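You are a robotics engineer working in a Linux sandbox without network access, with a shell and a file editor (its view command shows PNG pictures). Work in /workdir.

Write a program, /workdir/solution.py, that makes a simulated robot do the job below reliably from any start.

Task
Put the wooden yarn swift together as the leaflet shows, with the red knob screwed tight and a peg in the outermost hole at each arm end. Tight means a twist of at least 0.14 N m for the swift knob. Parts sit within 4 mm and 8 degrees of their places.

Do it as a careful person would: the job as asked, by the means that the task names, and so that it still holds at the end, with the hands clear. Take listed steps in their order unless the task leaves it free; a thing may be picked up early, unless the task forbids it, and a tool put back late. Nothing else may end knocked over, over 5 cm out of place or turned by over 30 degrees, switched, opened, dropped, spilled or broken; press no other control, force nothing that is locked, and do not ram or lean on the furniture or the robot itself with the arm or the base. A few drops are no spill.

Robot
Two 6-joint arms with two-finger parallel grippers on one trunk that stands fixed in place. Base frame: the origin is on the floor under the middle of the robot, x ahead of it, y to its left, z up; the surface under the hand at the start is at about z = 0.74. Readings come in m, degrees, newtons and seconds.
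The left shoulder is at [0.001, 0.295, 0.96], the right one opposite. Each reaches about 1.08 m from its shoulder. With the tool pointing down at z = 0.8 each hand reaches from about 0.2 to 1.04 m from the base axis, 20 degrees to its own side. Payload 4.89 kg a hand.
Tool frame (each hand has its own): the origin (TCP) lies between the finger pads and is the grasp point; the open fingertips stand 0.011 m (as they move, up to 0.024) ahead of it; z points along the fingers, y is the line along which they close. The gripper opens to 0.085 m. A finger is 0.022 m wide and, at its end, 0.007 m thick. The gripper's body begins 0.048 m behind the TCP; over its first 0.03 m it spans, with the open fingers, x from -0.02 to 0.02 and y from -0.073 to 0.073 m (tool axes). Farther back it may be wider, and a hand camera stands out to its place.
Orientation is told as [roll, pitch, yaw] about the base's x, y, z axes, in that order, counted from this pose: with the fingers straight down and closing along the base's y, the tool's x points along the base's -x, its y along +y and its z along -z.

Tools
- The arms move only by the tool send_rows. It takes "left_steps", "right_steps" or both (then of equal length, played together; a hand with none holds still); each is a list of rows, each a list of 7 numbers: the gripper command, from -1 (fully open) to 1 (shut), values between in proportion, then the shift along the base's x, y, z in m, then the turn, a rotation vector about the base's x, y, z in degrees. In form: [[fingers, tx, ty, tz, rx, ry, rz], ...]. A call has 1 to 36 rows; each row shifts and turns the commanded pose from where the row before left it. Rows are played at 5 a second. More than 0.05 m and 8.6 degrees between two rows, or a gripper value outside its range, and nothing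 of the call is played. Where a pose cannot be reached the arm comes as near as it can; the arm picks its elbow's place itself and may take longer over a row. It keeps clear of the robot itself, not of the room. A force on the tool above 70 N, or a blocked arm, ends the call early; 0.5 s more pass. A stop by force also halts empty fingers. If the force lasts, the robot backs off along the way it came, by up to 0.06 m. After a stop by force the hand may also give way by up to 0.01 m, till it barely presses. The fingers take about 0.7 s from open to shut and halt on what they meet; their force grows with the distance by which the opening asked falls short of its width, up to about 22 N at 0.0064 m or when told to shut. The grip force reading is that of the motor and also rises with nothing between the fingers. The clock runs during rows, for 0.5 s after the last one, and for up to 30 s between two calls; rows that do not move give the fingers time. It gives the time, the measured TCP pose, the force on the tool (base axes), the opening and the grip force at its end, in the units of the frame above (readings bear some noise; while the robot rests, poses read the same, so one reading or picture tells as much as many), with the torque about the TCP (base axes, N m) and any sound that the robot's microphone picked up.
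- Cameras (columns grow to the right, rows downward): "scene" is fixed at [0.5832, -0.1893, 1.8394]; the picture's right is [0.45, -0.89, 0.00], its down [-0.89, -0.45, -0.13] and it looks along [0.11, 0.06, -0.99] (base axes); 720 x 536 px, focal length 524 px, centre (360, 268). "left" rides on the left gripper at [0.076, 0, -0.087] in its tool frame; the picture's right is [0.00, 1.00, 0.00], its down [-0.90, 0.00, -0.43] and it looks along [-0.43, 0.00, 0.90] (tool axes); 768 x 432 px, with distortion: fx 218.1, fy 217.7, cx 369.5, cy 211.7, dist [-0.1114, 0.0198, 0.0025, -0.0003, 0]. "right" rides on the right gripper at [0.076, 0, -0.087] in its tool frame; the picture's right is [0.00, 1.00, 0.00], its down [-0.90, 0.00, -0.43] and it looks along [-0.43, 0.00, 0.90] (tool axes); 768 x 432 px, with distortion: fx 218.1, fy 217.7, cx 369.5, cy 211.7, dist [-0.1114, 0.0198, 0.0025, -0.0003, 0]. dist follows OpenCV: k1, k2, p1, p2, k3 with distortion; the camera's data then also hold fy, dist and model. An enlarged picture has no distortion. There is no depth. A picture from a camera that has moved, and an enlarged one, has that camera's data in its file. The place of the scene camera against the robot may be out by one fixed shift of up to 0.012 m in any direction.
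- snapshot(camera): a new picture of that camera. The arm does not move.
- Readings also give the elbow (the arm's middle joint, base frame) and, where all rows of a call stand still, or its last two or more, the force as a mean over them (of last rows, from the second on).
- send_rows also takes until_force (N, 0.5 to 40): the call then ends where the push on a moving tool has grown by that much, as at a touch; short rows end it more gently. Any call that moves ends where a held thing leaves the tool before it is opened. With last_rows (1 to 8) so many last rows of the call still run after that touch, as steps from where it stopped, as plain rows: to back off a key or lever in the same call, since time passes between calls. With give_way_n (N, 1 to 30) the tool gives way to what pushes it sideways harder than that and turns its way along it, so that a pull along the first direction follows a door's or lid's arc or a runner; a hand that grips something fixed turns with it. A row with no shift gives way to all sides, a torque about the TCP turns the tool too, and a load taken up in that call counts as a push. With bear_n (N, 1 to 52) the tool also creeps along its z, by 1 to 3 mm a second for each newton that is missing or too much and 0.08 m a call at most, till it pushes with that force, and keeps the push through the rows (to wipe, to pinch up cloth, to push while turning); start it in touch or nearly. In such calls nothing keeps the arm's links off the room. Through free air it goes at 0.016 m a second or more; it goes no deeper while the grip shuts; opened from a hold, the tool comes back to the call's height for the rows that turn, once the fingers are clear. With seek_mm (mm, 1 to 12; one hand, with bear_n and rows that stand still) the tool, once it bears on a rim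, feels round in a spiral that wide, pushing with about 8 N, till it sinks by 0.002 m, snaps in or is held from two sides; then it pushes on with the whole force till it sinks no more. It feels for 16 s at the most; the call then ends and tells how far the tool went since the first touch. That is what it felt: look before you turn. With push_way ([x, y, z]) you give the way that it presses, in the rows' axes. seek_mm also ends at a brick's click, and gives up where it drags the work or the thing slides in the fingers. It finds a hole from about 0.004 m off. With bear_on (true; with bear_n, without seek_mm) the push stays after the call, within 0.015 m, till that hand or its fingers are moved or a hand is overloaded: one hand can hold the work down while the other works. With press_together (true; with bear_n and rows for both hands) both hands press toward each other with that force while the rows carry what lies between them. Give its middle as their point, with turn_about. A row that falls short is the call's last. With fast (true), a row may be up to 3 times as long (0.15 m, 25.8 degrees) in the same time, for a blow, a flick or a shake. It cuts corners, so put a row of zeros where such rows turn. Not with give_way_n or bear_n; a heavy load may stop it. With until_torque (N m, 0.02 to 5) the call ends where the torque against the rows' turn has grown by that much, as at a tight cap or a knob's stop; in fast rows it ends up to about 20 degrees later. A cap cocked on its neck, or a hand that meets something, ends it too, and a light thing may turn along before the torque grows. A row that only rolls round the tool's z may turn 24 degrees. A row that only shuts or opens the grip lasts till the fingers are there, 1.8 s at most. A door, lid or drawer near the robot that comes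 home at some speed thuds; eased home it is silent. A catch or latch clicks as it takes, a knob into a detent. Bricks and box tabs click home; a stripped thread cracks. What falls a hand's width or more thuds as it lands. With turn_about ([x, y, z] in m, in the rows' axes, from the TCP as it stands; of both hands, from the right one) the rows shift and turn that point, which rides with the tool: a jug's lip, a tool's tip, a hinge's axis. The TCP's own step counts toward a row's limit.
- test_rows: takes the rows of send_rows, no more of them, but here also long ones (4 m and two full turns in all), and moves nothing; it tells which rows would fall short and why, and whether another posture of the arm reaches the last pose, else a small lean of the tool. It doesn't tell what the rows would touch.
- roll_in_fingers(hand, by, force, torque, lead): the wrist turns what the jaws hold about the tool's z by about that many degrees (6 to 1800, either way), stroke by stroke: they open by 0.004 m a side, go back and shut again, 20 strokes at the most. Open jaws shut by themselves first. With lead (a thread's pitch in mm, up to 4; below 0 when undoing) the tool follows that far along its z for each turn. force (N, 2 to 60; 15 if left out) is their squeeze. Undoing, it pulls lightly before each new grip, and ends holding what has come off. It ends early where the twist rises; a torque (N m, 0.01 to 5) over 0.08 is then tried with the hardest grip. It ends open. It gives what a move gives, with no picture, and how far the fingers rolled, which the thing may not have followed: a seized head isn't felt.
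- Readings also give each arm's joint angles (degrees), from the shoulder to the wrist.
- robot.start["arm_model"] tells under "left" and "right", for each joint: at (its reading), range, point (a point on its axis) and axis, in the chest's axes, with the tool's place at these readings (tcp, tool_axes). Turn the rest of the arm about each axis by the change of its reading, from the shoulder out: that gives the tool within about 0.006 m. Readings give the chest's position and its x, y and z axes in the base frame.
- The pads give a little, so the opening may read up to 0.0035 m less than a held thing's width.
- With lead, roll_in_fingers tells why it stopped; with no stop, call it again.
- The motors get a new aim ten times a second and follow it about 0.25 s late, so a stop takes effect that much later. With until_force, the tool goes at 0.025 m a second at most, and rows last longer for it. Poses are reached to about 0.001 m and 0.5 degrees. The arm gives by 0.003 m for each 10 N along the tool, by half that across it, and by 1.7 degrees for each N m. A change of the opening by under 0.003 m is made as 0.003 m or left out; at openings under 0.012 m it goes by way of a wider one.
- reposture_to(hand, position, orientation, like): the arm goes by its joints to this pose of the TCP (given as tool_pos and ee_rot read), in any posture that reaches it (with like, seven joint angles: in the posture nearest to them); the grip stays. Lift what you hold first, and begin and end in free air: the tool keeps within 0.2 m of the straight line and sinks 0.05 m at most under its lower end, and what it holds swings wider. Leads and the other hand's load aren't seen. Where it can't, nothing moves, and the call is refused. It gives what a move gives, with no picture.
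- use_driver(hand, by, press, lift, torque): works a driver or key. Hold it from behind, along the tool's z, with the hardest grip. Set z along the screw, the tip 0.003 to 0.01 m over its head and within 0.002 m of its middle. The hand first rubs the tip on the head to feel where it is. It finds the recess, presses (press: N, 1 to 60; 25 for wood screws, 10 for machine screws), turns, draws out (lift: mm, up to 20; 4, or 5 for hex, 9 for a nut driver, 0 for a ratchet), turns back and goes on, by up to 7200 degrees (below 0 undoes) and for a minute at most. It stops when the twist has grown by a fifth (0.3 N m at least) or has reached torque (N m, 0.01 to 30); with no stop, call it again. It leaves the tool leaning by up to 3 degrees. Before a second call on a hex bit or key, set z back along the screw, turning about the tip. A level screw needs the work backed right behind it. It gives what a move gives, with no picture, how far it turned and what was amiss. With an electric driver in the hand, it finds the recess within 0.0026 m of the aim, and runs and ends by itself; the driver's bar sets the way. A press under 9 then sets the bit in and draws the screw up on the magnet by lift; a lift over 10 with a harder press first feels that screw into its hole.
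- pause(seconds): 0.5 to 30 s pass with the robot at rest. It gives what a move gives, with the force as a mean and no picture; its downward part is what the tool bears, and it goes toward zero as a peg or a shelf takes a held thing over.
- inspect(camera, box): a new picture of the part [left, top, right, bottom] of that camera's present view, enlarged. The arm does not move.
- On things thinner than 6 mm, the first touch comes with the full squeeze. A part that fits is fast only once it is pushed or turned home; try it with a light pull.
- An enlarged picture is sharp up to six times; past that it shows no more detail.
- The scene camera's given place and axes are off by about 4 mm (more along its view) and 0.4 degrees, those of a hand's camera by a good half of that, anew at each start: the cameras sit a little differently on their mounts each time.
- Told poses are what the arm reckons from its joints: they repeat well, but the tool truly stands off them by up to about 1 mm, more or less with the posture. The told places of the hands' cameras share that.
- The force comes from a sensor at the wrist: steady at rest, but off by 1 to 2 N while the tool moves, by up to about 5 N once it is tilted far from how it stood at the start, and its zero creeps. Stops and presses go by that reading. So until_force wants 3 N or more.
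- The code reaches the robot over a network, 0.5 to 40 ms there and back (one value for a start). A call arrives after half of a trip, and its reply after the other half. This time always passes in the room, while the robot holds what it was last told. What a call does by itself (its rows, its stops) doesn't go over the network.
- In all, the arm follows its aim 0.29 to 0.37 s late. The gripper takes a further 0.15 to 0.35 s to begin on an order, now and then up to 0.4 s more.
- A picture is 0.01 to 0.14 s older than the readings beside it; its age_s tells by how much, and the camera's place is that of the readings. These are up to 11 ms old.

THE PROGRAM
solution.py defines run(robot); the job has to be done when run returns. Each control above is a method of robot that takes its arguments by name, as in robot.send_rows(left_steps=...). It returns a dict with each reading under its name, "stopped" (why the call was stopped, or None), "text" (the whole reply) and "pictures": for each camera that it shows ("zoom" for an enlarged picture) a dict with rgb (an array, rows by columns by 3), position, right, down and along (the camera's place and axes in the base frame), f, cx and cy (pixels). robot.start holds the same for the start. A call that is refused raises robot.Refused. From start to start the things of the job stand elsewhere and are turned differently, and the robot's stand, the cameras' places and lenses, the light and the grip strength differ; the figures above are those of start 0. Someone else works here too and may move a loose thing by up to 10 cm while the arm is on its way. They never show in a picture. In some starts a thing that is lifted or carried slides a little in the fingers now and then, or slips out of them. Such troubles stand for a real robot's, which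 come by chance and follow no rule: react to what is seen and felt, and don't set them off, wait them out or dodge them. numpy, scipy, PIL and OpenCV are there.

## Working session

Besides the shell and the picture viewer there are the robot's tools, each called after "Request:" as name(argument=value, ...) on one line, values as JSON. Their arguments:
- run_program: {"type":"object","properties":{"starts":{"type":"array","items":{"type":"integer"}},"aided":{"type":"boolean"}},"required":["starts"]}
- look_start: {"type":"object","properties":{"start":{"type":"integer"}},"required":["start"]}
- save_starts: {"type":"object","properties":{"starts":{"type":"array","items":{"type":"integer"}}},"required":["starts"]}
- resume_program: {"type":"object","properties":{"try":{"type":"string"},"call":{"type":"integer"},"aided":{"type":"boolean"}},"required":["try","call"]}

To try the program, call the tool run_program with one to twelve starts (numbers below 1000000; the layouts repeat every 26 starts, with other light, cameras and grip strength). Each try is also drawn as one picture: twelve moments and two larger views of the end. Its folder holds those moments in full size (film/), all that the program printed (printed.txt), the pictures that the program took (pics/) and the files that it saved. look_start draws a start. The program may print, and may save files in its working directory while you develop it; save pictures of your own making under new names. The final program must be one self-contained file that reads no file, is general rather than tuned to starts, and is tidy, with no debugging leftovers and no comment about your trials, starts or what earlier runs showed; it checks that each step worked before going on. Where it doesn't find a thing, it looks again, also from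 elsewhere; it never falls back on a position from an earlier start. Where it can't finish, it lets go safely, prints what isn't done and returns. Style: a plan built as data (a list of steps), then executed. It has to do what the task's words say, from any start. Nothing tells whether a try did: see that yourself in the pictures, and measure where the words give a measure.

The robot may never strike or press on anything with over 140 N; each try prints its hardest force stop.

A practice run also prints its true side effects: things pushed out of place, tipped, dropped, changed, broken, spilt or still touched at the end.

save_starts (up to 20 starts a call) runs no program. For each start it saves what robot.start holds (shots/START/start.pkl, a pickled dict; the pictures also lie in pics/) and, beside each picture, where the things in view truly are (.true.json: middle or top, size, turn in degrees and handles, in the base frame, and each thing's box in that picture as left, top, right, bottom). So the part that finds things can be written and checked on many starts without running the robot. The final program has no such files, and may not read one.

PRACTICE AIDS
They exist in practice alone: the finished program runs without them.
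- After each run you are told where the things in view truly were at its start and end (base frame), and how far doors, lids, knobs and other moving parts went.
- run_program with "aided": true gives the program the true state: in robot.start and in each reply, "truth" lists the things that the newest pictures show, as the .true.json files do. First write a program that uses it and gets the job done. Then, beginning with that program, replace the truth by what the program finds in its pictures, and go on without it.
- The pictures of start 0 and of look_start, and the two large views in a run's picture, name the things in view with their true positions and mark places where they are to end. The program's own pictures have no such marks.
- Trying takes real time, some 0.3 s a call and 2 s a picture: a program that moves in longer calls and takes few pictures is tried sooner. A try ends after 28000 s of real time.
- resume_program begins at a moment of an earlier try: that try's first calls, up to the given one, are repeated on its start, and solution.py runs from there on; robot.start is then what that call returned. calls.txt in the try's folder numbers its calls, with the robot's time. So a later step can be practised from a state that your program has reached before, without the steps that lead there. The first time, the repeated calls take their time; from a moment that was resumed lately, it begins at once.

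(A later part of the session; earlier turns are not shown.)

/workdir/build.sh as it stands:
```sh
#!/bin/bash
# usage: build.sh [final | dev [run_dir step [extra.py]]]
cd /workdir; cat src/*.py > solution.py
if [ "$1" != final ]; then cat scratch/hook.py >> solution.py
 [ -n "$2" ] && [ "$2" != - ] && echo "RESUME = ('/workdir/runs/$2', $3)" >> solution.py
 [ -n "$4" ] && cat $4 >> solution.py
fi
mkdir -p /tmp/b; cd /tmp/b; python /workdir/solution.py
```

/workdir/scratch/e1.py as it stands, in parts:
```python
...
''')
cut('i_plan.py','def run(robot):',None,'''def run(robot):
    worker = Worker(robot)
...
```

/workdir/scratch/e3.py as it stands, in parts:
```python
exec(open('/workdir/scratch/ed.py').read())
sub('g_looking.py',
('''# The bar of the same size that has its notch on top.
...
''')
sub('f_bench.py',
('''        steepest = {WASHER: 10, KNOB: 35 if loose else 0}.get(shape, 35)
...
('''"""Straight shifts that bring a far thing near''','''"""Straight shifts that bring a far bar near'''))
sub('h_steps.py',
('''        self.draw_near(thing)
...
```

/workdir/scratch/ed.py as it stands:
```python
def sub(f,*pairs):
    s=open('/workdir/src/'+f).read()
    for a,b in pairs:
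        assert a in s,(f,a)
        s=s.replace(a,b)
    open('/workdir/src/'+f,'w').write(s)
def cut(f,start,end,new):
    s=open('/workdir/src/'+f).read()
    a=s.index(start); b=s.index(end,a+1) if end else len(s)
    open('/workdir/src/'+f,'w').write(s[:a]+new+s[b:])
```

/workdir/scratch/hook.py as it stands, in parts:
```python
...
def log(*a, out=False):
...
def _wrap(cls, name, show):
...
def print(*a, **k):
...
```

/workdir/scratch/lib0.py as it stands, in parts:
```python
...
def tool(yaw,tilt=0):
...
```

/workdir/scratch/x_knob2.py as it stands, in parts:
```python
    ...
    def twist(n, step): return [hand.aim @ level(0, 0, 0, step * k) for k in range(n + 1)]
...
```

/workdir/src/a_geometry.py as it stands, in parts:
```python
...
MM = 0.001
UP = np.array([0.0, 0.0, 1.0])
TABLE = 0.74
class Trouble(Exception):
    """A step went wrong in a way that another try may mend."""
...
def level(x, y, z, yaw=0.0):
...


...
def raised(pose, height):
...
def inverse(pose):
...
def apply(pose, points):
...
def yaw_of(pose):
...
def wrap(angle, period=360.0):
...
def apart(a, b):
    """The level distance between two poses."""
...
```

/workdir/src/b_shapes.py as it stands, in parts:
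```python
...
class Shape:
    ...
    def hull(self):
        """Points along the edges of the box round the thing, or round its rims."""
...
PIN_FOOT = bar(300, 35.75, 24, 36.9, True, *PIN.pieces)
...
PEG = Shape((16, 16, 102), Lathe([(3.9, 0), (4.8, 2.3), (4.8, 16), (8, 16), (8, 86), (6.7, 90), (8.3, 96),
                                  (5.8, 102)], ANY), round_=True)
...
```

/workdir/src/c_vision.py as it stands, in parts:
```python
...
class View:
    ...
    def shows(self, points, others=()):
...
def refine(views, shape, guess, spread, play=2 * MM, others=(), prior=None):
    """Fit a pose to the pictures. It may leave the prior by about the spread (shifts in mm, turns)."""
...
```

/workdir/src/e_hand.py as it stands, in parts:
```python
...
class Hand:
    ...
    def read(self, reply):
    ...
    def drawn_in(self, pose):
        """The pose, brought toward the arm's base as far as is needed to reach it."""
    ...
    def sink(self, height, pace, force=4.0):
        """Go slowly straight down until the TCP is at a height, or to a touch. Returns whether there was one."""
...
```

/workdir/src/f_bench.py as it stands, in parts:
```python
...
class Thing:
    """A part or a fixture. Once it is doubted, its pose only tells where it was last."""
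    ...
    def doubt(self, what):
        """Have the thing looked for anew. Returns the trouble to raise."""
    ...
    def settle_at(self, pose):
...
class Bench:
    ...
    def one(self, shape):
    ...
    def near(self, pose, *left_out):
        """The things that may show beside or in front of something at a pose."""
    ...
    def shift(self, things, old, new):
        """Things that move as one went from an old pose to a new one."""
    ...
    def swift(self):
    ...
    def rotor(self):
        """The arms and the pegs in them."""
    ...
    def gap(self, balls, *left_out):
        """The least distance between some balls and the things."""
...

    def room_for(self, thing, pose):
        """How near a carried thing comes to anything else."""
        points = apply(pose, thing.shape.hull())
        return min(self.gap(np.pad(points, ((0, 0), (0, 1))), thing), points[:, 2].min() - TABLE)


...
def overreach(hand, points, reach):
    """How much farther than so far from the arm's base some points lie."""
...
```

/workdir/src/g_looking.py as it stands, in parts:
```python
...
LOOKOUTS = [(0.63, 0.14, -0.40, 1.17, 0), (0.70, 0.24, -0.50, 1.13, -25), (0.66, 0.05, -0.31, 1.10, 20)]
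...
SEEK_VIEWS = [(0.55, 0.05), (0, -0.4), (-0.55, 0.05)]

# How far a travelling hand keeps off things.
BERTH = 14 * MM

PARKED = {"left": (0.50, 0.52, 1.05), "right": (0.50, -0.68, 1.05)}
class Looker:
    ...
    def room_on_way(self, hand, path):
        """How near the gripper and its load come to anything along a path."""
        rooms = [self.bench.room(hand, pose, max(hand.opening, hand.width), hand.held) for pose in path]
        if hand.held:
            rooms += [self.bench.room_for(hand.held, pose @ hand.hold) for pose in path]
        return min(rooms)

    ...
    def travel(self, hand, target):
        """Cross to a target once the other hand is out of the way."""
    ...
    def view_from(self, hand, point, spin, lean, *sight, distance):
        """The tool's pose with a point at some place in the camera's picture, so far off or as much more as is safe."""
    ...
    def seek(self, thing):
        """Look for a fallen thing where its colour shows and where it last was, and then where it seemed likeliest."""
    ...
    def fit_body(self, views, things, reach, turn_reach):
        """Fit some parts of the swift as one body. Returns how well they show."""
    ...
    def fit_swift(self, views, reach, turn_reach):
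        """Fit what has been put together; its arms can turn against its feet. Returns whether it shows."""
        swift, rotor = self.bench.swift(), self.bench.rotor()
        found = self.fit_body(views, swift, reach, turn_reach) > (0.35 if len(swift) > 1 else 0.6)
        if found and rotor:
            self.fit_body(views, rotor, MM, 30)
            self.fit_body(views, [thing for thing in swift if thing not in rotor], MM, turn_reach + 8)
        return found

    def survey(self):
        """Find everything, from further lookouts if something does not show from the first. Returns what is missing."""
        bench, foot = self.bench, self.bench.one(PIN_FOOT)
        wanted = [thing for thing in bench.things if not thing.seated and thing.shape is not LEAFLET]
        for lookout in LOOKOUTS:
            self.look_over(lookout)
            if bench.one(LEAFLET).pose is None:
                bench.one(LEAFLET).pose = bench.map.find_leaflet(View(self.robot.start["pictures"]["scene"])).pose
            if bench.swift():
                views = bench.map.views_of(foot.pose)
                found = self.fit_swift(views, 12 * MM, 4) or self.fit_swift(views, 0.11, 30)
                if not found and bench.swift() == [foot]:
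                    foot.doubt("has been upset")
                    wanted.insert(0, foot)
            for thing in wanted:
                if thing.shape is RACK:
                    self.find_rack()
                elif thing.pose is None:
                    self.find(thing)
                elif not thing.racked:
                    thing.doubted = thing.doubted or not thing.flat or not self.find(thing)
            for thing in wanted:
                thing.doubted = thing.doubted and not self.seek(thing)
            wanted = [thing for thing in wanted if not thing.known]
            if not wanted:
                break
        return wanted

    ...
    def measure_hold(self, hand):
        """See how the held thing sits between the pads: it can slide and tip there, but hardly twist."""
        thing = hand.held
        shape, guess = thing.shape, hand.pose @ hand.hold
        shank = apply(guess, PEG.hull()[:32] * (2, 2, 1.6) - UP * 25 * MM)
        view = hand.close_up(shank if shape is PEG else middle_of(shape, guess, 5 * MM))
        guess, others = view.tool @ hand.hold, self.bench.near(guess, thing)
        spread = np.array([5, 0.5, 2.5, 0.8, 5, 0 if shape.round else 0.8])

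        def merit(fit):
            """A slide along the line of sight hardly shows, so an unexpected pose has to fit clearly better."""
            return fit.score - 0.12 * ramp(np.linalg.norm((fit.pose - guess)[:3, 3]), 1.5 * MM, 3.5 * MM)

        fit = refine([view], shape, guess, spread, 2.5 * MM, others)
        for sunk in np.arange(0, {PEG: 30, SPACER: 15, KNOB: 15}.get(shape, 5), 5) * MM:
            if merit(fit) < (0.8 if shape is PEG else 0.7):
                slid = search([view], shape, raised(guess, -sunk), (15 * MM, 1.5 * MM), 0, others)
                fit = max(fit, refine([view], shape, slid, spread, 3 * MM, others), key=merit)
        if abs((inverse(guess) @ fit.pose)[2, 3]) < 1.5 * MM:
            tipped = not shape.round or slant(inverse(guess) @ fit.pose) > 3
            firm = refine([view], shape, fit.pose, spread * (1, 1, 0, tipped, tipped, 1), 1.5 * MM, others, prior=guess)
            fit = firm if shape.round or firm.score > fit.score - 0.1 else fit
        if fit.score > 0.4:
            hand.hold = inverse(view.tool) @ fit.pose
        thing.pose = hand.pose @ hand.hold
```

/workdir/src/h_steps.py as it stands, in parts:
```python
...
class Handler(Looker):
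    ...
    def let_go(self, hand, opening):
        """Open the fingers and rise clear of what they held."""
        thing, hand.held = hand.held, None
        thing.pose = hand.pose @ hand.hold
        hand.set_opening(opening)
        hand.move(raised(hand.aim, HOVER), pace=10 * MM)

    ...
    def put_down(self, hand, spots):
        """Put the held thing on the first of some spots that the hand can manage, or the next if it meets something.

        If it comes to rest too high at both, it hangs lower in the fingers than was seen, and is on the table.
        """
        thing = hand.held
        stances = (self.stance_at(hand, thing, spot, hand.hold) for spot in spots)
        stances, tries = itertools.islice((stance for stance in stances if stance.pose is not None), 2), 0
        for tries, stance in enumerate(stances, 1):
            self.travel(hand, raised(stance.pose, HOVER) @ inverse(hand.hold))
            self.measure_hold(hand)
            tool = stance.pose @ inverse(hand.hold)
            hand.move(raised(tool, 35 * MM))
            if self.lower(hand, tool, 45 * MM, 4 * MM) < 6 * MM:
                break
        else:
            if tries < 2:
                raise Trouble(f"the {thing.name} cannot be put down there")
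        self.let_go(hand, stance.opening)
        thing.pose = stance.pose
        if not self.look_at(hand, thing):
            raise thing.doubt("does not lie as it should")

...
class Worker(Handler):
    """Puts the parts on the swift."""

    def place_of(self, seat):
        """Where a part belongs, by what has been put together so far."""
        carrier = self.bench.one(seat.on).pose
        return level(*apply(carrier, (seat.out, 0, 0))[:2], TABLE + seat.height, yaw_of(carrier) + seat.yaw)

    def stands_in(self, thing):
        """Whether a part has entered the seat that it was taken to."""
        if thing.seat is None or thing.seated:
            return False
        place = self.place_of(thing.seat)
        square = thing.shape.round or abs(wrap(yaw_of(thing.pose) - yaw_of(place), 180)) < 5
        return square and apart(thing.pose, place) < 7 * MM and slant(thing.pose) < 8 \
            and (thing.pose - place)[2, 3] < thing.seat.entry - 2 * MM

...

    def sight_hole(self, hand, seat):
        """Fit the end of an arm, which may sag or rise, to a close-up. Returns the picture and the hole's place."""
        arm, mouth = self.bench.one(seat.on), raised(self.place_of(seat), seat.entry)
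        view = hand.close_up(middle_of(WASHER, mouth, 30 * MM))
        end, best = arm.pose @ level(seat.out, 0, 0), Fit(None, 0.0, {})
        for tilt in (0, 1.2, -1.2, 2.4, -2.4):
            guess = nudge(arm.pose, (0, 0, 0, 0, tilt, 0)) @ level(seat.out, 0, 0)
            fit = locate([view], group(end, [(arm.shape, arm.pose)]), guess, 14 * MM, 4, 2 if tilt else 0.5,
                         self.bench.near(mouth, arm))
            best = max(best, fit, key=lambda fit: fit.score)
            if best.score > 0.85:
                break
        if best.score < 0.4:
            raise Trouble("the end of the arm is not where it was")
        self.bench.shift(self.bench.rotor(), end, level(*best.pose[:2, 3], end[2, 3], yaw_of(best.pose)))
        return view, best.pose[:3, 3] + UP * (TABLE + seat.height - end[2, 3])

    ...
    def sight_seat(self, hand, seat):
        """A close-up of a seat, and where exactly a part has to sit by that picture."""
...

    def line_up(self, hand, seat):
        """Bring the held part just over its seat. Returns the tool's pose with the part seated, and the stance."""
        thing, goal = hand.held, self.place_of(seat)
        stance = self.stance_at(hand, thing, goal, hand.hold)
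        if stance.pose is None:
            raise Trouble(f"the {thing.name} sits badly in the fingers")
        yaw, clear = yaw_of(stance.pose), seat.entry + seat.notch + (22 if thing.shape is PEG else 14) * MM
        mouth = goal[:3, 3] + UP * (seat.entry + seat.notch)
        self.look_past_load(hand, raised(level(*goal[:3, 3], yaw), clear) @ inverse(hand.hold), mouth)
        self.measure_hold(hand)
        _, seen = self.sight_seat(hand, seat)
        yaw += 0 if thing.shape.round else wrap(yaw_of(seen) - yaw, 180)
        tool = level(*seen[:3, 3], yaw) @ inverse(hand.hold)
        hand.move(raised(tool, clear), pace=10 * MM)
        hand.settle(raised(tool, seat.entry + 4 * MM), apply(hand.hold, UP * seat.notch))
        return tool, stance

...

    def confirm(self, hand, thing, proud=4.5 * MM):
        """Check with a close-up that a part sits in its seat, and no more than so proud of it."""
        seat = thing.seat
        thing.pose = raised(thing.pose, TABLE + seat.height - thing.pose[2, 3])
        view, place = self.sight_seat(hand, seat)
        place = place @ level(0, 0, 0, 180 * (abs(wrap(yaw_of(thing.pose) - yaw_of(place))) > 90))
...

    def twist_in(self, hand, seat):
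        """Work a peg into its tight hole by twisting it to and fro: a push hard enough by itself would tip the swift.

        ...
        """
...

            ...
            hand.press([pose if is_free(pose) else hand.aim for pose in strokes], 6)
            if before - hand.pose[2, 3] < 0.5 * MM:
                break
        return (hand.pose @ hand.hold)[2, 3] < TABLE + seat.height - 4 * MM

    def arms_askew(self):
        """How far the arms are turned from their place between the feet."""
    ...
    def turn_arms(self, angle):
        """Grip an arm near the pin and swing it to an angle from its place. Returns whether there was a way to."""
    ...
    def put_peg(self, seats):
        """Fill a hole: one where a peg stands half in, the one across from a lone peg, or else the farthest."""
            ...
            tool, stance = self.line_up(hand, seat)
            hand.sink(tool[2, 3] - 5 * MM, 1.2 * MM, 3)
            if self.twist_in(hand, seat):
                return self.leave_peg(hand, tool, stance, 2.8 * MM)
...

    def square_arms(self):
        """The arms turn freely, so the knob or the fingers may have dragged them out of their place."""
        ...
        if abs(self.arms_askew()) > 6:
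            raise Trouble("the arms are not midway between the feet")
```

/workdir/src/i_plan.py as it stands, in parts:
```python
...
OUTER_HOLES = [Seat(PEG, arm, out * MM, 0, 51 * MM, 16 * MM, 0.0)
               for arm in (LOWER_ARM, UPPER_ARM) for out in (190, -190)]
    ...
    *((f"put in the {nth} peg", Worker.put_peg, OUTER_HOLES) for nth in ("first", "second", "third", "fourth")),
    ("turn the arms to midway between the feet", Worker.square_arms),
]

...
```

```bash
cd /workdir; cat > scratch/e80.py <<'E'
exec(open('/workdir/scratch/ed.py').read())
H=open('/workdir/src/h_steps.py').read()
def take(start,end):
    global H
    a=H.index(start); b=H.index(end,a+1); t=H[a:b]; H=H[:a]+H[b:]; return t
place_of=take('    def place_of(','    def stands_in(')
sights=take('    def sight_hole(','    def line_up(')
open('/workdir/src/h_steps.py','w').write(H)

cut('h_steps.py','    def confirm(','    def twist_in(','''    def confirm(self, hand, thing, proud=PROUD):
        """Check with a close-up that a part sits in its seat, and no more than so proud of it."""
        thing.pose = raised(thing.pose, TABLE + thing.seat.height - thing.pose[2, 3])
        pose = self.pose_in_seat(hand, thing, thing.seat, proud)
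        if pose is None:
            raise thing.doubt("is not in its place")
        thing.settle_at(pose)

''')
sub('h_steps.py',
('''        yaw, clear = yaw_of(stance.pose), seat.entry + seat.notch + (22 if thing.shape is PEG else 14) * MM
''','''        yaw, clear = yaw_of(stance.pose), seat.entry + seat.notch + BERTH + SLIDE * (thing.shape is PEG)
'''),
('''        self.measure_hold(hand)
        _, seen = self.sight_seat(hand, seat)
''','''        if self.measure_hold(hand) < 0.6 and thing.shape is PEG:
            raise Trouble("the peg hangs badly in the fingers")
        _, seen = self.sight_seat(hand, seat)
'''),
('''            if before - hand.pose[2, 3] < 0.5 * MM:
                break
        return (hand.pose @ hand.hold)[2, 3] < TABLE + seat.height - 4 * MM
''','''            depth = TABLE + seat.height - (hand.pose @ hand.hold)[2, 3]
            if depth > 22 * MM:
                raise Trouble("the arm does not bear the peg")
            if before - hand.pose[2, 3] < 0.5 * MM:
                break
        return depth > 4 * MM
'''),
('''            hand.sink(tool[2, 3] - 5 * MM, 1.2 * MM, 3)
''','''            if not hand.sink(tool[2, 3] - 13 * MM, 1.2 * MM, 3):
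                raise Trouble("the peg missed the arm")
'''),
('''            raise Trouble("the arms are not midway between the feet")
''','''            raise Trouble("the arms are not midway between the feet")

    def go_over(self, seats):
        """Look at the finished swift once more. A peg that is not where it belongs is put there anew."""
        while not all(map(self.is_filled, seats)):
            self.put_peg(seats)
        self.square_arms()
        if self.check_pegs():
            raise Trouble("a peg is not in its hole")
'''))

sub('g_looking.py',
('''# How far a travelling hand keeps off things.
BERTH = 14 * MM
''','''# How far a travelling hand keeps off things, and how far a carried peg may have slid down in the fingers unseen.
BERTH = 14 * MM
SLIDE = 20 * MM

# How far a part may seem to stand out of its seat.
PROUD = 4.5 * MM
'''),
('''            rooms += [self.bench.room_for(hand.held, pose @ hand.hold) for pose in path]
''','''            slide = SLIDE * (hand.held.shape is PEG)
            rooms += [self.bench.room_for(hand.held, pose @ hand.hold, slide) for pose in path]
'''),
('self.fit_body(views, rotor, MM, 30)','self.fit_body(views, rotor, MM, 45)'),
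('''    def survey(self):
''',place_of+sights+'''    def pose_in_seat(self, hand, thing, seat, proud=PROUD):
        """The pose of a part in a seat, if a close-up shows it there and no more than so proud."""
        view, place = self.sight_seat(hand, seat)
        place = place @ level(0, 0, 0, 180 * (abs(wrap(yaw_of(thing.pose) - yaw_of(place))) > 90))
        spread = (0.4, 0.4, 5, 3, 3, 0) if thing.shape is PEG else (0.5, 0.5, 5, 0, 0, 0 if thing.shape.round else 3)
        sag = TABLE + seat.height - place[2, 3]
        others = [(shape, raised(pose, -sag)) for shape, pose in self.bench.near(place, thing)]
        fit = max((refine([view], thing.shape, raised(place, lift), spread, 3 * MM, others, place)
                   for lift in (0, 5 * MM, 10 * MM)), key=lambda fit: fit.score)
        if fit.marks.get("body", fit.score) < (0.75 if thing.shape is PEG else 0.45):
            return None
        if (fit.pose - place)[2, 3] > proud:
            return None
        return level(*place[:2, 3], TABLE + seat.height, yaw_of(fit.pose))

    def holds_peg(self, seat):
        """Look at a hole in an arm, from two sides if need be. Returns whether a peg sits in it."""
        place = self.place_of(seat)
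        peg = next((thing for thing in self.bench.swift() if thing.seat == seat), Thing("peg", PEG, place))
        point = apply(place, PEG.middle)
        hand = min(self.hands, key=lambda hand: overreach(hand, point, 0))
        for sight in SEEK_VIEWS[::2]:
            self.travel(hand, hand.drawn_in(self.view_from(hand, point, 0, 0, *sight, distance=0.28)))
            if self.pose_in_seat(hand, peg, seat) is not None:
                return True
        return False

    def check_pegs(self):
        """See which holes hold pegs; a knock may have swung the arms by quarter turns. Returns the pegs now in doubt."""
        pegs = [thing for thing in self.bench.rotor() if thing.shape is PEG]
        filled = [seat for seat in OUTER_HOLES if pegs and self.holds_peg(seat)]
        axis = self.bench.one(PIN_FOOT).pose

        def unseen(yaw):
            swing = axis @ level(0, 0, 0, yaw) @ inverse(axis)
            return [peg for peg in pegs if all(apart(swing @ peg.pose, self.place_of(seat)) > 0.05 for seat in filled)]

        yaw = min((0, 90, -90, 180), key=lambda yaw: len(unseen(yaw)))
        gone = unseen(yaw)
        self.bench.shift(self.bench.rotor(), axis, axis @ level(0, 0, 0, yaw))
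        for peg in gone:
            peg.doubt("is not in its hole")
        return gone

    def survey(self):
'''),
('''            for thing in wanted:
                thing.doubted = thing.doubted and not self.seek(thing)
''','''            if lookout is LOOKOUTS[0]:
                wanted += self.check_pegs()
            for thing in wanted:
                thing.doubted = thing.doubted and not self.seek(thing)
'''),
('''        """See how the held thing sits between the pads: it can slide and tip there, but hardly twist."""
''','''        """See how the held thing sits between the pads, where it can slide and tip. Returns how well it shows."""
'''),
('''        thing.pose = hand.pose @ hand.hold
''','''        thing.pose = hand.pose @ hand.hold
        return fit.score
'''))
sub('f_bench.py',
('''    def room_for(self, thing, pose):
        """How near a carried thing comes to anything else."""
        points = apply(pose, thing.shape.hull())
        return min(self.gap(np.pad(points, ((0, 0), (0, 1))), thing), points[:, 2].min() - TABLE)
''','''    def room_for(self, thing, pose, slide=0.0):
        """How near a carried thing comes to the table, and to other things even if it has slid so far down."""
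        points = apply(pose, thing.shape.hull())
        swept = np.vstack([points, points - UP * slide]) if slide else points
        return min(self.gap(np.pad(swept, ((0, 0), (0, 1))), thing), points[:, 2].min() - TABLE)
'''))
sub('i_plan.py',('''    ("turn the arms to midway between the feet", Worker.square_arms),
''','''    ("square the arms and check the pegs", Worker.go_over, OUTER_HOLES),
'''))
E
python scratch/e80.py && ./build.sh dev 060_start74 18 && grep -h "== 18\|== 14\|== 15" runs/060_start*/log.txt | head -40; ls scratch/*.py | tr '\n' ' '; ls scratch/x* 2>/dev/null
```

```text
== 14 put in the first peg (call 243, t 648.3, real 1304)
== 15 put in the second peg (call 266, t 711.9, real 1462)
== 14 put in the first peg (call 268, t 745.3, real 1380)
== 15 put in the second peg (call 292, t 817.6, real 1540)
== 14 put in the first peg (call 258, t 706.5, real 1278)
== 15 put in the second peg (call 282, t 777.5, real 1485)
== 14 put in the first peg (call 335, t 856.2, real 1538)
== 15 put in the second peg (call 355, t 912.8, real 1674)
== 14 put in the first peg (call 219, t 618.3, real 1211)
== 15 put in the second peg (call 239, t 669.9, real 1352)
== 14 put in the first peg (call 249, t 665.7, real 1318)
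== 15 put in the second peg (call 272, t 739.3, real 1498)
== 14 put in the first peg (call 259, t 691.8, real 1360)
== 15 put in the second peg (call 283, t 760.1, real 1516)
== 14 put in the first peg (call 272, t 737.2, real 1319)
== 15 put in the second peg (call 293, t 799.3, real 1472)
== 14 put in the first peg (call 251, t 678.4, real 1307)
== 15 put in the second peg (call 274, t 746.1, real 1469)
== 14 put in the first peg (call 289, t 737.0, real 1327)
== 15 put in the second peg (call 311, t 798.7, real 1460)
== 14 put in the first peg (call 234, t 631.3, real 1242)
== 15 put in the second peg (call 256, t 697.0, real 1412)
== 14 put in the first peg (call 278, t 744.8, real 1416)
== 15 put in the second peg (call 301, t 814.6, real 1590)
scratch/bundle.py scratch/bundle2.py scratch/common.py scratch/dev.py scratch/e1.py scratch/e2.py scratch/e3.py scratch/e80.py scratch/ed.py scratch/hook.py scratch/lib0.py scratch/m.py scratch/mont.py scratch/orth.py scratch/orth2.py scratch/p.py scratch/sk.py scratch/st.py scratch/t1.py scratch/t10.py scratch/t11.py scratch/t12.py scratch/t13.py scratch/t14.py scratch/t15.py scratch/t16.py scratch/t17.py scratch/t18.py scratch/t2.py scratch/t20.py scratch/t21.py scratch/t22.py scratch/t23.py scratch/t24.py scratch/t25.py scratch/t3.py scratch/t30.py scratch/t31.py scratch/t32.py scratch/t4.py scratch/t40.py scratch/t41.py scratch/t42.py scratch/t43.py scratch/t44.py scratch/t45.py scratch/t46.py scratch/t47.py scratch/t48.py scratch/t49.py scratch/t5.py scratch/t50.py scratch/t51.py scratch/t52.py scratch/t53.py scratch/t6.py scratch/t7.py scratch/t8.py scratch/t9.py scratch/tri.py scratch/x_81.py scratch/x_83.py scratch/x_dims.py scratch/x_drag.py scratch/x_drops.py scratch/x_fit.py scratch/x_knob.py scratch/x_knob2.py scratch/x_one.py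 scratch/x_peg.py scratch/x_seek.py scratch/x_settle.py scratch/x_to7.py scratch/x_twist.py scratch/x_81.py
scratch/x_83.py
scratch/x_dims.py
scratch/x_drag.py
scratch/x_drops.py
scratch/x_fit.py
scratch/x_knob.py
scratch/x_knob2.py
scratch/x_one.py
scratch/x_peg.py
scratch/x_seek.py
scratch/x_settle.py
scratch/x_to7.py
scratch/x_twist.py
```

Request:
resume_program(try="runs/060_start74", call=369)

```text
start 74: the program ran to its end; ended at 1051 s after 25 calls; force stops 0; side effects: none; picture: runs/074_start74/film.png
truly, at the start (base frame, m): 
truly, at the end (base frame, m): swift foot with axle middle [0.739, -0.087, 0.781], turned -81.0 degrees; swift cross foot middle [0.739, -0.087, 0.752], turned -172.0 degrees; swift hub middle [0.739, -0.087, 0.775], turned 126.0 degrees; swift arm middle [0.739, -0.087, 0.798], turned -37.0 degrees; swift arm middle [0.739, -0.087, 0.798], turned 54.0 degrees; yarn peg middle [0.851, 0.067, 0.842], turned -9.0 degrees; yarn peg middle [0.628, -0.241, 0.842], turned -6.0 degrees; yarn peg middle [0.89, -0.202, 0.842], turned -17.0 degrees; yarn peg middle [0.588, 0.028, 0.843], turned -28.0 degrees; brass washer middle [0.739, -0.087, 0.787], turned -71.0 degrees; brass washer middle [0.739, -0.087, 0.808], turned -70.0 degrees; swift knob middle [0.739, -0.087, 0.824], turned 60.0 degrees
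== end 19 (call 389, t 1042.6, real 64)
```

```bash
cd /workdir; cut -c1-210 runs/074_start74/log.txt; diff -rq src backups/src_071
```

```text
== 18 square the arms and check the pegs (call 369, t 0, real 0)
#370 t1002.1 send r 10r d[ 170.3 -104.1  -48.9]  -> [784.7 -48.1 860.6] [0.0, 0.3, 41.1] w45.1 F[-0.8, -0.4, -0.1] T[0.08, -0.11, 0.01]   e56.8
   TEXT 
#371 inspect right [170, 0, 585, 332]
   fit1 GROUP #371 [740.4 -87.5 739.8] yaw -81.6 sl 0.0 d[ 0.9 -0.9 -0.2] score 0.81 body:0.70 end:0.68 side:0.87 sockets:0.99
   fit2 GROUP #371 [740.6 -87.7 740. ] yaw -81.6 sl 0.0 d[ 0.2 -0.7 -0. ] score 0.94 body:0.91 side:0.99 sockets:0.92
   fit3 GROUP #371 [739.5 -87.1 739.6] yaw -81.2 sl 0.0 d[ 0.2  0.1 -0.4] score 0.90 body:0.99 end:1.00 side:0.70
   fit4 PIN #371 [739.5 -87.1 740. ] yaw -81.2 sl 0.0 d[0. 0. 0.] score 0.00 
#372 t1005.5 send r 6r d[-0.3  0.4 -9.6]  -> [784.7 -47.5 851.2] [0.0, 0.2, 41.1] w45.1 F[-0.3, -0.4, 0.4] T[0.07, -0.04, 0.02]   e57.3
#373 t1008.4 send r 11r d[  0.    0.  -35.2] {'until_force': 5} -> [784.5 -47.4 815.3] [0.0, 0.3, 41.1] w45.1 F[-1.1, -0.6, 0.1] T[0.1, -0.15, 0.02]   e58.9
#374 t1009.7 send r 1r d[0. 0. 0.]  -> [784.4 -47.4 815.3] [0.0, 0.3, 41.1] w30.0 F[-1.1, -0.6, 0.1] T[0.08, -0.15, 0.02]   e58.9
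#375 t1012.2 send r 9r d[-9.7  8.8  0. ] {'until_force': 8} -> [774.7 -38.6 815.6] [0.0, 0.2, 53.9] w30.0 F[0.0, -0.5, -0.6] T[0.18, 0.01, -0.03]   e60.4
#376 t1013.3 send r 1r d[0. 0. 0.]  -> [774.7 -38.7 815.6] [0.0, 0.2, 53.9] w45.1 F[0.0, -0.6, -1.2] T[0.11, -0.01, -0.01]   e60.4
#377 t1015.4 send r 7r d[ 0.  0. 45.]  -> [774.6 -38.5 860.5] [0.0, 0.2, 53.9] w45.1 F[-0.5, -0.6, 0.0] T[0.1, -0.04, -0.03]   e58.2
#378 inspect right [159, 0, 571, 331]
   fit5 GROUP #378 [739.8 -87.4 740.1] yaw -82.5 sl 0.0 d[ 0.3 -0.3  0.1] score 0.82 body:0.96 end:0.94 side:0.57 sockets:0.80
   fit6 GROUP #378 [739.8 -87.4 740.2] yaw -82.5 sl 0.0 d[ 1.2 -0.8  0.2] score 0.78 body:0.87 side:0.68 sockets:0.79
   fit7 GROUP #378 [739.6 -87.5 740.2] yaw -82.1 sl 0.0 d[-0.2 -0.1  0.2] score 0.86 body:0.95 end:0.97 side:0.67
   fit8 PIN #378 [739.6 -87.5 740. ] yaw -82.1 sl 0.0 d[0. 0. 0.] score 0.00 
#379 t1020.1 send r 12r d[  88.4 -301.9  109.6]  -> [ 863.1 -340.8  970.1] [0.3, 0.3, 5.6] w45.1 F[-0.9, -0.4, -0.2] T[0.1, -0.1, 0.0]   e49.7
#380 inspect right [410, 153, 538, 257]
   fit9 GROUP #380 [ 891.3 -202.   789.2] yaw -37.3 sl 0.0 d[ 0.  -0.6  0.2] score 0.96 end:1.00 side:0.96 sockets:0.92
   fit10 PEG #380 [ 891.1 -202.   791.3] yaw -37.3 sl 0.4 d[-0.1  0.1  0.1] score 0.98 body:0.98
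   fit11 PEG #380 [ 891.1 -202.   791.3] yaw -37.3 sl 0.4 d[-0.1  0.1 -4.9] score 0.98 body:0.98
   fit12 PEG #380 [ 891.2 -202.   795.7] yaw -37.3 sl 1.5 d[-0.1  0.1 -5.5] score 0.66 body:0.66
#381 t1024.5 send r 16r d[-363.2 -339.2   79.7]  -> [ 500.  -680.2 1049.4] [0.2, 0.4, 0.3] w45.1 F[-0.4, 0.1, -0.1] T[0.02, -0.02, 0.0]   e101.7
#382 t1028.8 send l 18r d[  -4.8 -596.4  -80. ]  -> [495.7 -76.  968.2] [0.3, 0.0, -24.7] w50.5 F[0.4, 0.0, 0.1] T[0.0, 0.08, -0.02]   e85.3
#383 inspect left [411, 161, 539, 252]
   fit13 GROUP #383 [589.   28.1 788.9] yaw -37.2 sl 0.0 d[-0.1 -0.3 -0.1] score 0.99 end:1.00 side:0.98 sockets:1.00
   fit14 PEG #383 [588.9  28.1 791.1] yaw -37.2 sl 0.4 d[-0.1 -0.   0.2] score 0.96 body:0.96
   fit15 PEG #383 [588.9  28.1 791.1] yaw -37.2 sl 0.4 d[-0.1 -0.  -4.8] score 0.96 body:0.96
   fit16 PEG #383 [589.   28.1 791.1] yaw -37.2 sl 0.1 d[-0.  -0.  -9.7] score 0.92 body:0.92
#384 t1032.1 send l 11r d[284.8  21.6   0. ]  -> [781.3 -54.6 968.1] [0.1, 0.3, -15.2] w50.5 F[-0.7, -0.4, -0.2] T[0.06, -0.07, -0.01]   e26.8
#385 t1033.4 send l 3r d[-1.3 -0.2  2.1]  -> [780.  -54.9 970.2] [-0.1, -0.4, -15.2] w50.5 F[0.1, -0.1, -0.5] T[0.02, 0.05, -0.03]   e28.8
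#386 inspect left [412, 156, 540, 254]
   fit17 GROUP #386 [852.   67.3 789. ] yaw 54.1 sl 0.0 d[0.3 0.3 0. ] score 0.75 end:0.73 side:1.00 sockets:0.51
   fit18 GROUP #386 [852.4  67.  786.2] yaw 53.9 sl 1.2 d[-0.8 -0.1  1.2] score 0.52 end:0.00 side:1.00 sockets:0.55
   fit19 GROUP #386 [851.2  66.7 790.6] yaw 54.3 sl 1.2 d[ 1.2  0.  -2.3] score 0.74 end:0.73 side:1.00 sockets:0.50
   fit20 GROUP #386 [853.1  66.8 782.2] yaw 53.7 sl 2.4 d[-0.1 -0.2  1.2] score 0.56 end:0.26 side:0.89 sockets:0.53
   fit21 GROUP #386 [848.3  64.  795.8] yaw 54.5 sl 2.4 d[-0.2 -0.7 -1. ] score 0.61 end:0.90 side:0.77 sockets:0.17
   fit22 PEG #386 [851.9  67.3 791.4] yaw 54.1 sl 0.5 d[-0.1 -0.   0.4] score 0.95 body:0.95
   fit23 PEG #386 [851.9  67.3 791.4] yaw 54.1 sl 0.5 d[-0.1 -0.  -4.6] score 0.95 body:0.95
   fit24 PEG #386 [852.   67.3 795.1] yaw 54.1 sl 0.1 d[-0.   0.  -5.9] score 0.65 body:0.65
#387 t1039.4 send l 19r d[-280.   574.8   80. ]  -> [ 499.5  519.6 1049.9] [0.1, -0.3, 0.0] w50.5 F[-0.1, -0.2, 0.0] T[0.04, 0.01, -0.02]   e110.4
#388 t1042.6 send r 12r d[ 99.  301.5 -79.7]  -> [ 599.  -378.3  969.3] [0.1, 0.2, 4.3] w45.1 F[-0.3, -0.6, 0.0] T[0.1, -0.05, 0.0]   e105.8
#389 inspect right [411, 153, 539, 257]
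   fit25 GROUP #389 [ 628.5 -240.9  789. ] yaw 54.3 sl 0.0 d[ 0.1 -0.9  0. ] score 0.98 end:1.00 side:0.96
   fit26 PEG #389 [ 628.4 -240.9  794.1] yaw 54.3 sl 1.3 d[-0.  -0.1  3.1] score 0.87 body:0.87
   fit27 PEG #389 [ 628.4 -240.9  794.1] yaw 54.3 sl 1.3 d[-0.  -0.  -1.9] score 0.87 body:0.87
   fit28 PEG #389 [ 628.5 -240.8  797.9] yaw 54.3 sl 0.7 d[-0.   0.  -3.1] score 0.65 body:0.65
== end 19 (call 389, t 1042.6, real 64)
#390 t1044.3 send l 1r d[0. 0. 0.]  -> [ 499.6  519.5 1049.9] [0.1, -0.3, 0.0] w60.5 F[-0.5, 0.2, -0.6] T[-0.03, -0.04, 0.0]   e110.4
#391 t1045.6 send l 3r d[0. 0. 0.]  -> [ 499.6  519.5 1049.9] [0.1, -0.3, 0.0] w60.5 F[-0.6, 0.2, -0.5] T[-0.03, -0.04, -0.01]   e110.4
#392 t1046.9 send r 1r d[0. 0. 0.]  -> [ 599.  -378.2  969.3] [0.1, 0.2, 4.3] w55.1 F[-0.2, -0.7, -0.3] T[0.11, -0.02, 0.02]   e105.8
#393 t1048.2 send r 3r d[0. 0. 0.]  -> [ 599.  -378.2  969.2] [0.1, 0.2, 4.3] w55.1 F[-0.3, -0.6, -0.2] T[0.1, -0.03, 0.01]   e105.8
#394 t1051.3 send r 12r d[ -99.  -301.5   79.7]  -> [ 499.7 -679.9 1049.1] [0.2, 0.4, 0.1] w55.1 F[-1.3, -0.3, -0.5] T[0.06, -0.15, -0.01]   e101.8
Files src/f_bench.py and backups/src_071/f_bench.py differ
Files src/g_looking.py and backups/src_071/g_looking.py differ
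Files src/h_steps.py and backups/src_071/h_steps.py differ
Files src/i_plan.py and backups/src_071/i_plan.py differ
```

```bash
cd /workdir; python - <<'E'
from PIL import Image
import glob
fs=[glob.glob(f'runs/074_start74/f{n:03d}_*.jpg')[0] for n in (10,14,22,26)]
ims=[Image.open(f) for f in fs]; print([i.size for i in ims])
W=Image.new('RGB',(1540,1260))
for k,i in enumerate(ims): W.paste(i,(k%2*770,k//2*630))
W.save('scratch/a.png')
E
```

```text
[(768, 435), (768, 435), (768, 435), (768, 435)]
```

View /workdir/scratch/a.png

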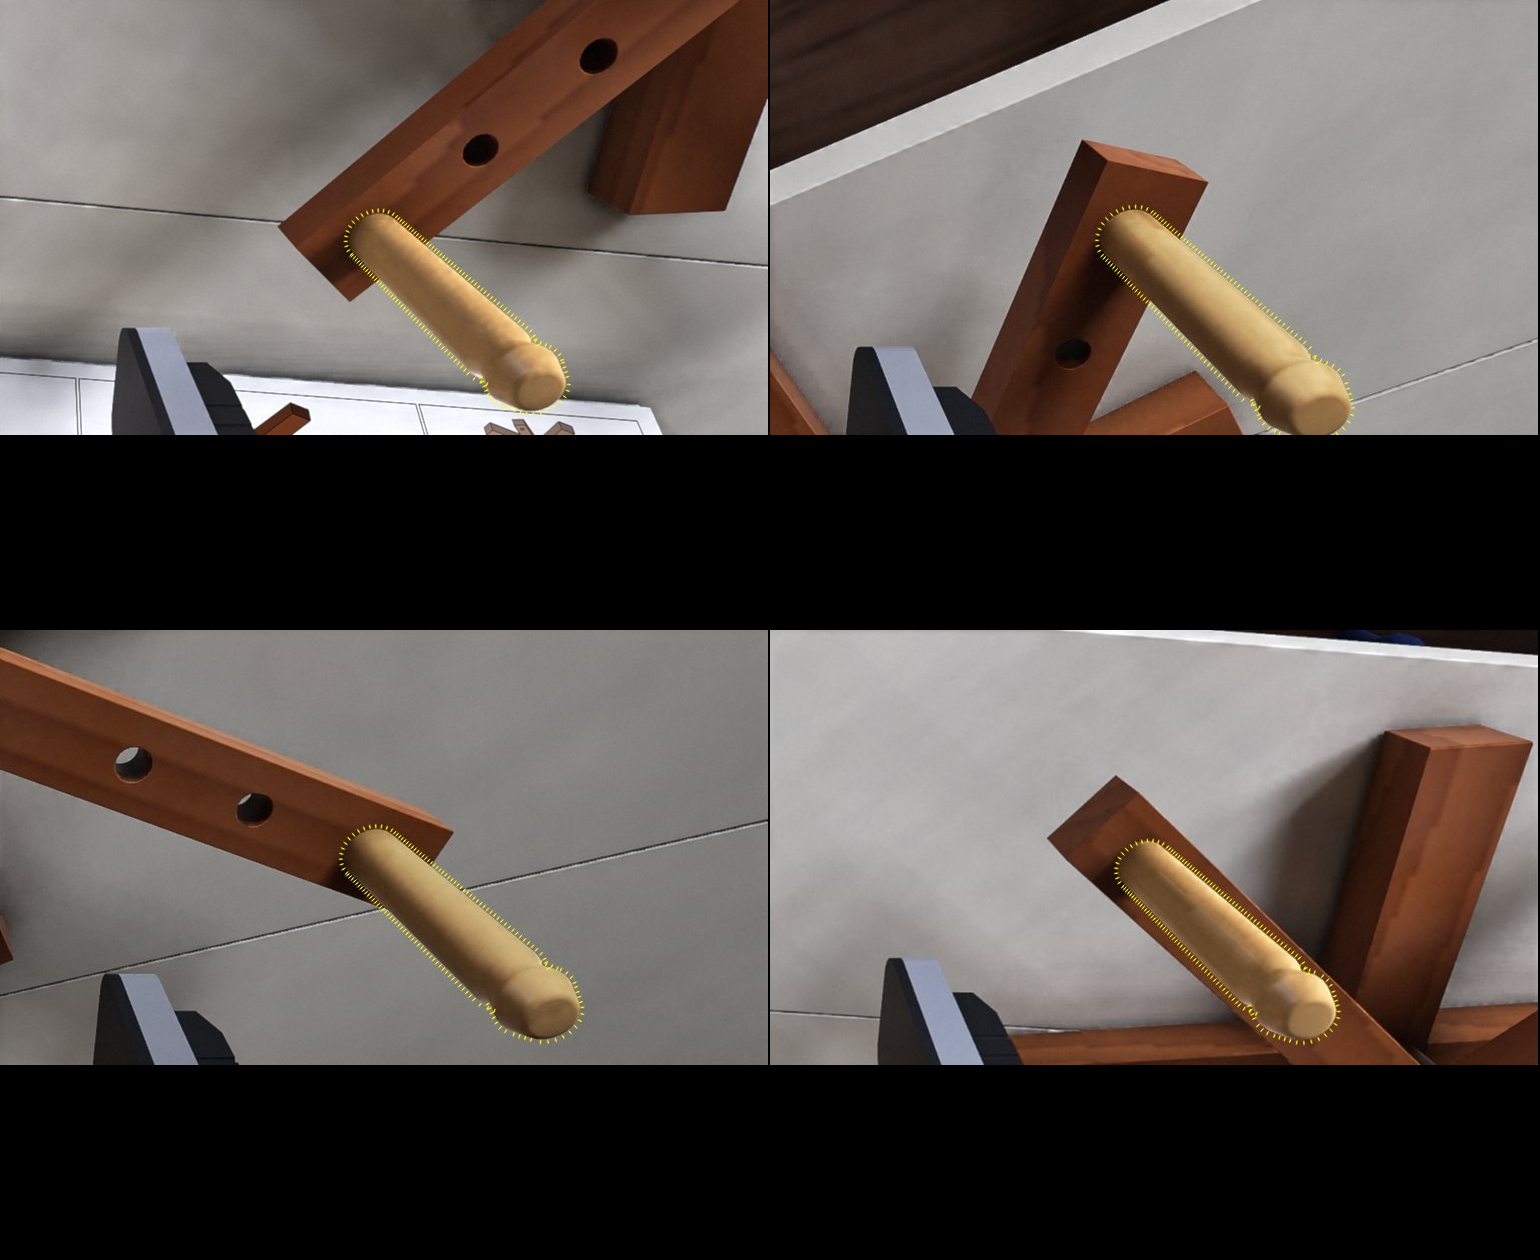

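```bash
cd /workdir; cat > scratch/x_swing.py <<'E'
def before(w, k):
    if k == 15:
        old = [(t, t.pose) for t in w.bench.rotor()]
        for a in (68, -68, 58, -58):
            if w.turn_arms(a):
                log('INJECT swing', a, out=True); break
        for t, p in old: t.pose = p
_wrap(Looker, 'check_pegs', lambda s, a, r, t: log('   CHECKPEGS gone', len(r), 'askew', round(Worker.arms_askew(s), 1), out=True))
E
./build.sh dev 060_start74 15 scratch/x_swing.py
```

```text
(no output)
```

Request:
resume_program(try="runs/060_start74", call=301)

```text
start 74: the program ran to its end; ended at 1223 s after 159 calls; force stops 0; side effects: none; picture: runs/075_start74/film.png
truly, at the start (base frame, m): 
truly, at the end (base frame, m): swift foot with axle middle [0.739, -0.088, 0.781], turned -81.0 degrees; swift cross foot middle [0.739, -0.088, 0.752], turned -172.0 degrees; swift hub middle [0.739, -0.088, 0.775], turned 109.0 degrees; swift arm middle [0.74, -0.088, 0.798], turned -35.0 degrees; swift arm middle [0.74, -0.088, 0.798], turned 55.0 degrees; yarn peg middle [0.85, 0.067, 0.842], turned -9.0 degrees; yarn peg middle [0.629, -0.242, 0.842], turned -23.0 degrees; yarn peg middle [0.895, -0.198, 0.842], turned -26.0 degrees; yarn peg middle [0.585, 0.022, 0.842], turned -49.0 degrees; brass washer middle [0.739, -0.088, 0.808], turned -71.0 degrees; swift knob middle [0.739, -0.088, 0.824], turned 60.0 degrees
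INJECT swing 68
Trouble: the end of the arm is not where it was
== RECOVER call 320 t 862.0
   CHECKPEGS gone 0 askew 67.2
   SEEK57 PEG guess [ 875. -500.] -> [ 831.8 -458.7  747.2] yaw -0.0 sl 0.0 tilt 0 score 0.91 7s
   CHECKPEGS gone 0 askew 1.8
== end 19 (call 455, t 1214.4, real 915)
```

```bash
cd /workdir; grep -E "^==|Trouble|TWIST|HOLD|CHECKPEGS|fit[0-9]+ PEG" runs/075_start74/log.txt | cut -c1-150 | head -120; ./build.sh final; python -m pyflakes solution.py; awk 'length>120' solution.py; wc -l solution.py
```

```text
== 15 put in the second peg (call 311, t 841.1, real 102)
   fit9 PEG #313 [ 831.1 -458.9  746.3] yaw 2.0 sl 0.0 d[ 0.2 -0.4  0.3] score 0.87 body:0.87
   fit10 PEG #319 [ 597.4 -213.2  840.8] yaw 11.9 sl 0.8 d[ 0.2  0.1 -0.3] score 0.91 body:0.91
   fit11 PEG #319 [ 597.4 -213.2  841.1] yaw 11.9 sl 0.2 d[-0.  -0.1  0.3] score 0.91 body:0.91
   HOLD [-0.1 -0.  73.9] [-0. -0. -0.]
Trouble: the end of the arm is not where it was
== RECOVER call 320 t 862.0
   fit17 PEG #325 [ 831.7 -458.3  790.4] yaw -57.8 sl 0.3 d[-0.   0.1 -0.1] score 0.93 body:0.93
   fit18 PEG #325 [ 831.7 -458.4  790.5] yaw -57.8 sl 0.4 d[ 0.  -0.   0.1] score 0.90 body:0.90
   HOLD [-0.1 -0.  73.9] [ 0. -0. -0.]
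   fit19 PEG #331 [ 831.9 -458.5  746.6] yaw -58.0 sl 0.0 d[-0.1 -0.1  0.6] score 0.93 body:0.93
   fit26 PEG #340 [ 834.3 -252.8  794.8] yaw -60.6 sl 0.4 d[0.  0.  3.6] score 0.08 body:0.08
   fit27 PEG #340 [ 834.2 -252.8  794.6] yaw -60.6 sl 1.0 d[ 0.   0.  -1.6] score 0.08 body:0.08
   fit28 PEG #340 [ 834.2 -252.8  794.6] yaw -60.6 sl 1.0 d[ 0.   0.  -6.5] score 0.07 body:0.07
   fit30 PEG #342 [ 833.7 -253.5  794.8] yaw -60.6 sl 1.2 d[ 0.  -0.   3.7] score 0.09 body:0.09
   fit31 PEG #342 [ 833.7 -253.5  794.8] yaw -60.6 sl 1.2 d[ 0.  -0.  -1.3] score 0.09 body:0.09
   fit32 PEG #342 [ 833.7 -253.5  794.8] yaw -60.6 sl 1.2 d[ 0.  -0.  -6.3] score 0.09 body:0.09
   fit34 PEG #346 [647.5  77.5 790.9] yaw -60.5 sl 0.8 d[-0.1  0.  -0. ] score 0.96 body:0.96
   fit35 PEG #346 [647.5  77.5 790.9] yaw -60.5 sl 0.8 d[-0.1  0.  -5. ] score 0.96 body:0.96
   fit36 PEG #346 [647.6  77.6 795.9] yaw -60.5 sl 0.6 d[-0.   0.1 -5.1] score 0.65 body:0.65
   fit38 PEG #348 [904.2   9.5 791.1] yaw 30.7 sl 0.0 d[0. 0. 0.] score 0.00 
   fit39 PEG #348 [904.2   9.5 796.1] yaw 30.7 sl 0.0 d[0. 0. 0.] score 0.00 
   fit40 PEG #348 [904.2   9.5 801.1] yaw 30.7 sl 0.0 d[0. 0. 0.] score 0.00 
   fit42 PEG #350 [904.1   9.7 794.4] yaw 30.6 sl 1.0 d[ 0.  -0.   3.4] score 0.13 body:0.13
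   fit43 PEG #350 [904.1   9.7 794.4] yaw 30.6 sl 1.0 d[ 0.  -0.  -1.6] score 0.14 body:0.14
   fit44 PEG #350 [904.1   9.7 794.4] yaw 30.6 sl 1.0 d[ 0.  -0.  -6.6] score 0.13 body:0.13
   fit50 PEG #353 [ 578.3 -183.4  792.2] yaw 30.4 sl 0.6 d[0.  0.  3.4] score 0.11 body:0.11
   fit51 PEG #353 [ 578.3 -183.4  792.2] yaw 30.4 sl 0.7 d[ 0.   0.  -1.6] score 0.11 body:0.11
   fit52 PEG #353 [ 578.3 -183.3  792.2] yaw 30.4 sl 0.9 d[-0.   0.  -6.6] score 0.10 body:0.10
   fit54 PEG #355 [ 577.2 -185.5  794.5] yaw 30.6 sl 0.7 d[ 0.  -0.   3.5] score 0.05 body:0.05
   fit55 PEG #355 [ 577.2 -185.5  794.5] yaw 30.6 sl 0.7 d[ 0.  -0.  -1.5] score 0.05 body:0.05
   fit56 PEG #355 [ 577.2 -185.5  794.5] yaw 30.6 sl 0.7 d[ 0.  -0.  -6.5] score 0.05 body:0.05
   CHECKPEGS gone 0 askew 67.2
   fit66 PEG #375 [ 831.5 -457.9  747.1] yaw -0.0 sl 0.0 d[-0.2  0.8 -0.1] score 0.92 body:0.92
   fit67 PEG #381 [ 628.6 -242.3  840.1] yaw 3.9 sl 1.2 d[ 0.7  0.1 -0.8] score 0.94 body:0.94
   fit68 PEG #381 [ 628.3 -242.3  840.9] yaw 3.9 sl 0.3 d[-0.3  0.1  0.8] score 0.94 body:0.94
   HOLD [-0.5  0.1 74.1] [-0. -0.  0.]
   TWIST True left -11.4
   fit71 PEG #397 [ 629.6 -242.1  791.7] yaw 54.5 sl 0.2 d[-0.1  0.   0.7] score 0.98 body:0.98
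   fit72 PEG #397 [ 629.6 -242.1  791.7] yaw 54.5 sl 0.2 d[-0.1  0.  -4.3] score 0.98 body:0.98
   fit73 PEG #397 [ 629.6 -242.2  792. ] yaw 54.5 sl 0.0 d[-0.1  0.  -9.1] score 0.89 body:0.89
== 16 put in the third peg (call 397, t 1051.7, real 502)
   fit74 PEG #399 [ 833.  -508.9  746.6] yaw 1.9 sl 0.0 d[ 0.2 -0.3  0.6] score 0.93 body:0.93
   fit75 PEG #406 [ 895.4 -196.9  840.5] yaw 4.6 sl 0.5 d[ 0.8  0.1 -0.6] score 0.89 body:0.89
   fit76 PEG #406 [ 895.2 -196.9  841.1] yaw 4.6 sl 0.1 d[-0.2 -0.   0.6] score 0.88 body:0.88
   HOLD [-0.6  0.  74. ] [-0. -0. -0.]
   TWIST True left -13.0
   fit79 PEG #422 [ 894.8 -197.5  791.7] yaw -35.4 sl 0.5 d[-0.  -0.1  0.6] score 0.97 body:0.97
   fit80 PEG #422 [ 894.8 -197.5  791.7] yaw -35.4 sl 0.5 d[-0.  -0.1 -4.4] score 0.97 body:0.97
   fit81 PEG #422 [ 894.8 -197.5  791.7] yaw -35.4 sl 0.6 d[-0.  -0.1 -9.4] score 0.97 body:0.97
== 17 put in the fourth peg (call 422, t 1119.0, real 689)
   fit82 PEG #424 [ 835.  -558.9  746.9] yaw 1.9 sl 0.0 d[-0.6  0.5  0.9] score 0.95 body:0.95
   fit83 PEG #430 [585.3  21.6 840.4] yaw 24.8 sl 0.7 d[-0.6 -0.  -0.8] score 0.95 body:0.95
   fit84 PEG #430 [585.1  21.4 841.2] yaw 24.8 sl 0.1 d[-0.2 -0.2  0.8] score 0.86 body:0.86
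   HOLD [ 0.8  0.2 74.3] [0. 0. 0.]
   TWIST True left -14.2
   fit91 PEG #444 [584.8  21.9 791.5] yaw -35.4 sl 0.5 d[-0.2 -0.   0.5] score 0.99 body:0.99
   fit92 PEG #444 [584.8  21.9 791.5] yaw -35.4 sl 0.5 d[-0.2 -0.  -4.5] score 0.99 body:0.99
   fit93 PEG #444 [584.8  21.9 791.5] yaw -35.4 sl 0.5 d[-0.2 -0.  -9.5] score 0.99 body:0.99
== 18 square the arms and check the pegs (call 444, t 1186.5, real 889)
   fit95 PEG #447 [ 895.6 -197.3  791.1] yaw -35.3 sl 0.7 d[ 0.  -0.  -0.1] score 0.96 body:0.96
   fit96 PEG #447 [ 895.6 -197.3  791.1] yaw -35.3 sl 0.7 d[ 0.  -0.  -5.1] score 0.96 body:0.96
   fit97 PEG #447 [ 895.6 -197.3  797.8] yaw -35.3 sl 2.2 d[ 0.  -0.  -3.4] score 0.67 body:0.67
   fit99 PEG #450 [585.7  22.3 790.9] yaw -35.2 sl 0.5 d[-0.1 -0.   0. ] score 0.91 body:0.91
   fit100 PEG #450 [585.7  22.3 790.9] yaw -35.2 sl 0.5 d[-0.1 -0.  -5. ] score 0.91 body:0.91
   fit101 PEG #450 [585.7  22.3 791. ] yaw -35.2 sl 0.4 d[ -0.1   0.  -10. ] score 0.91 body:0.91
   fit107 PEG #452 [851.1  67.2 791.3] yaw 54.5 sl 0.6 d[-0.1  0.   0.3] score 0.95 body:0.95
   fit108 PEG #452 [851.1  67.2 791.3] yaw 54.5 sl 0.6 d[-0.1  0.  -4.7] score 0.95 body:0.95
   fit109 PEG #452 [851.1  67.2 799.8] yaw 54.5 sl 1.6 d[-0.   0.1 -1.2] score 0.70 body:0.70
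   fit111 PEG #455 [ 629.9 -242.4  791.9] yaw 54.6 sl 0.2 d[-0.1 -0.1  0.8] score 0.90 body:0.90
   fit112 PEG #455 [ 629.9 -242.4  791.9] yaw 54.6 sl 0.2 d[-0.1 -0.1 -4.1] score 0.90 body:0.90
   fit113 PEG #455 [ 629.9 -242.3  800.3] yaw 54.6 sl 0.7 d[-0.   0.  -0.7] score 0.66 body:0.66
   CHECKPEGS gone 0 askew 1.8
== end 19 (call 455, t 1214.4, real 915)
        """See which holes hold pegs; a knock may have swung the arms by quarter turns. Returns the pegs now in doubt."""
2481 solution.py
python3.13: No module named pyflakes
```

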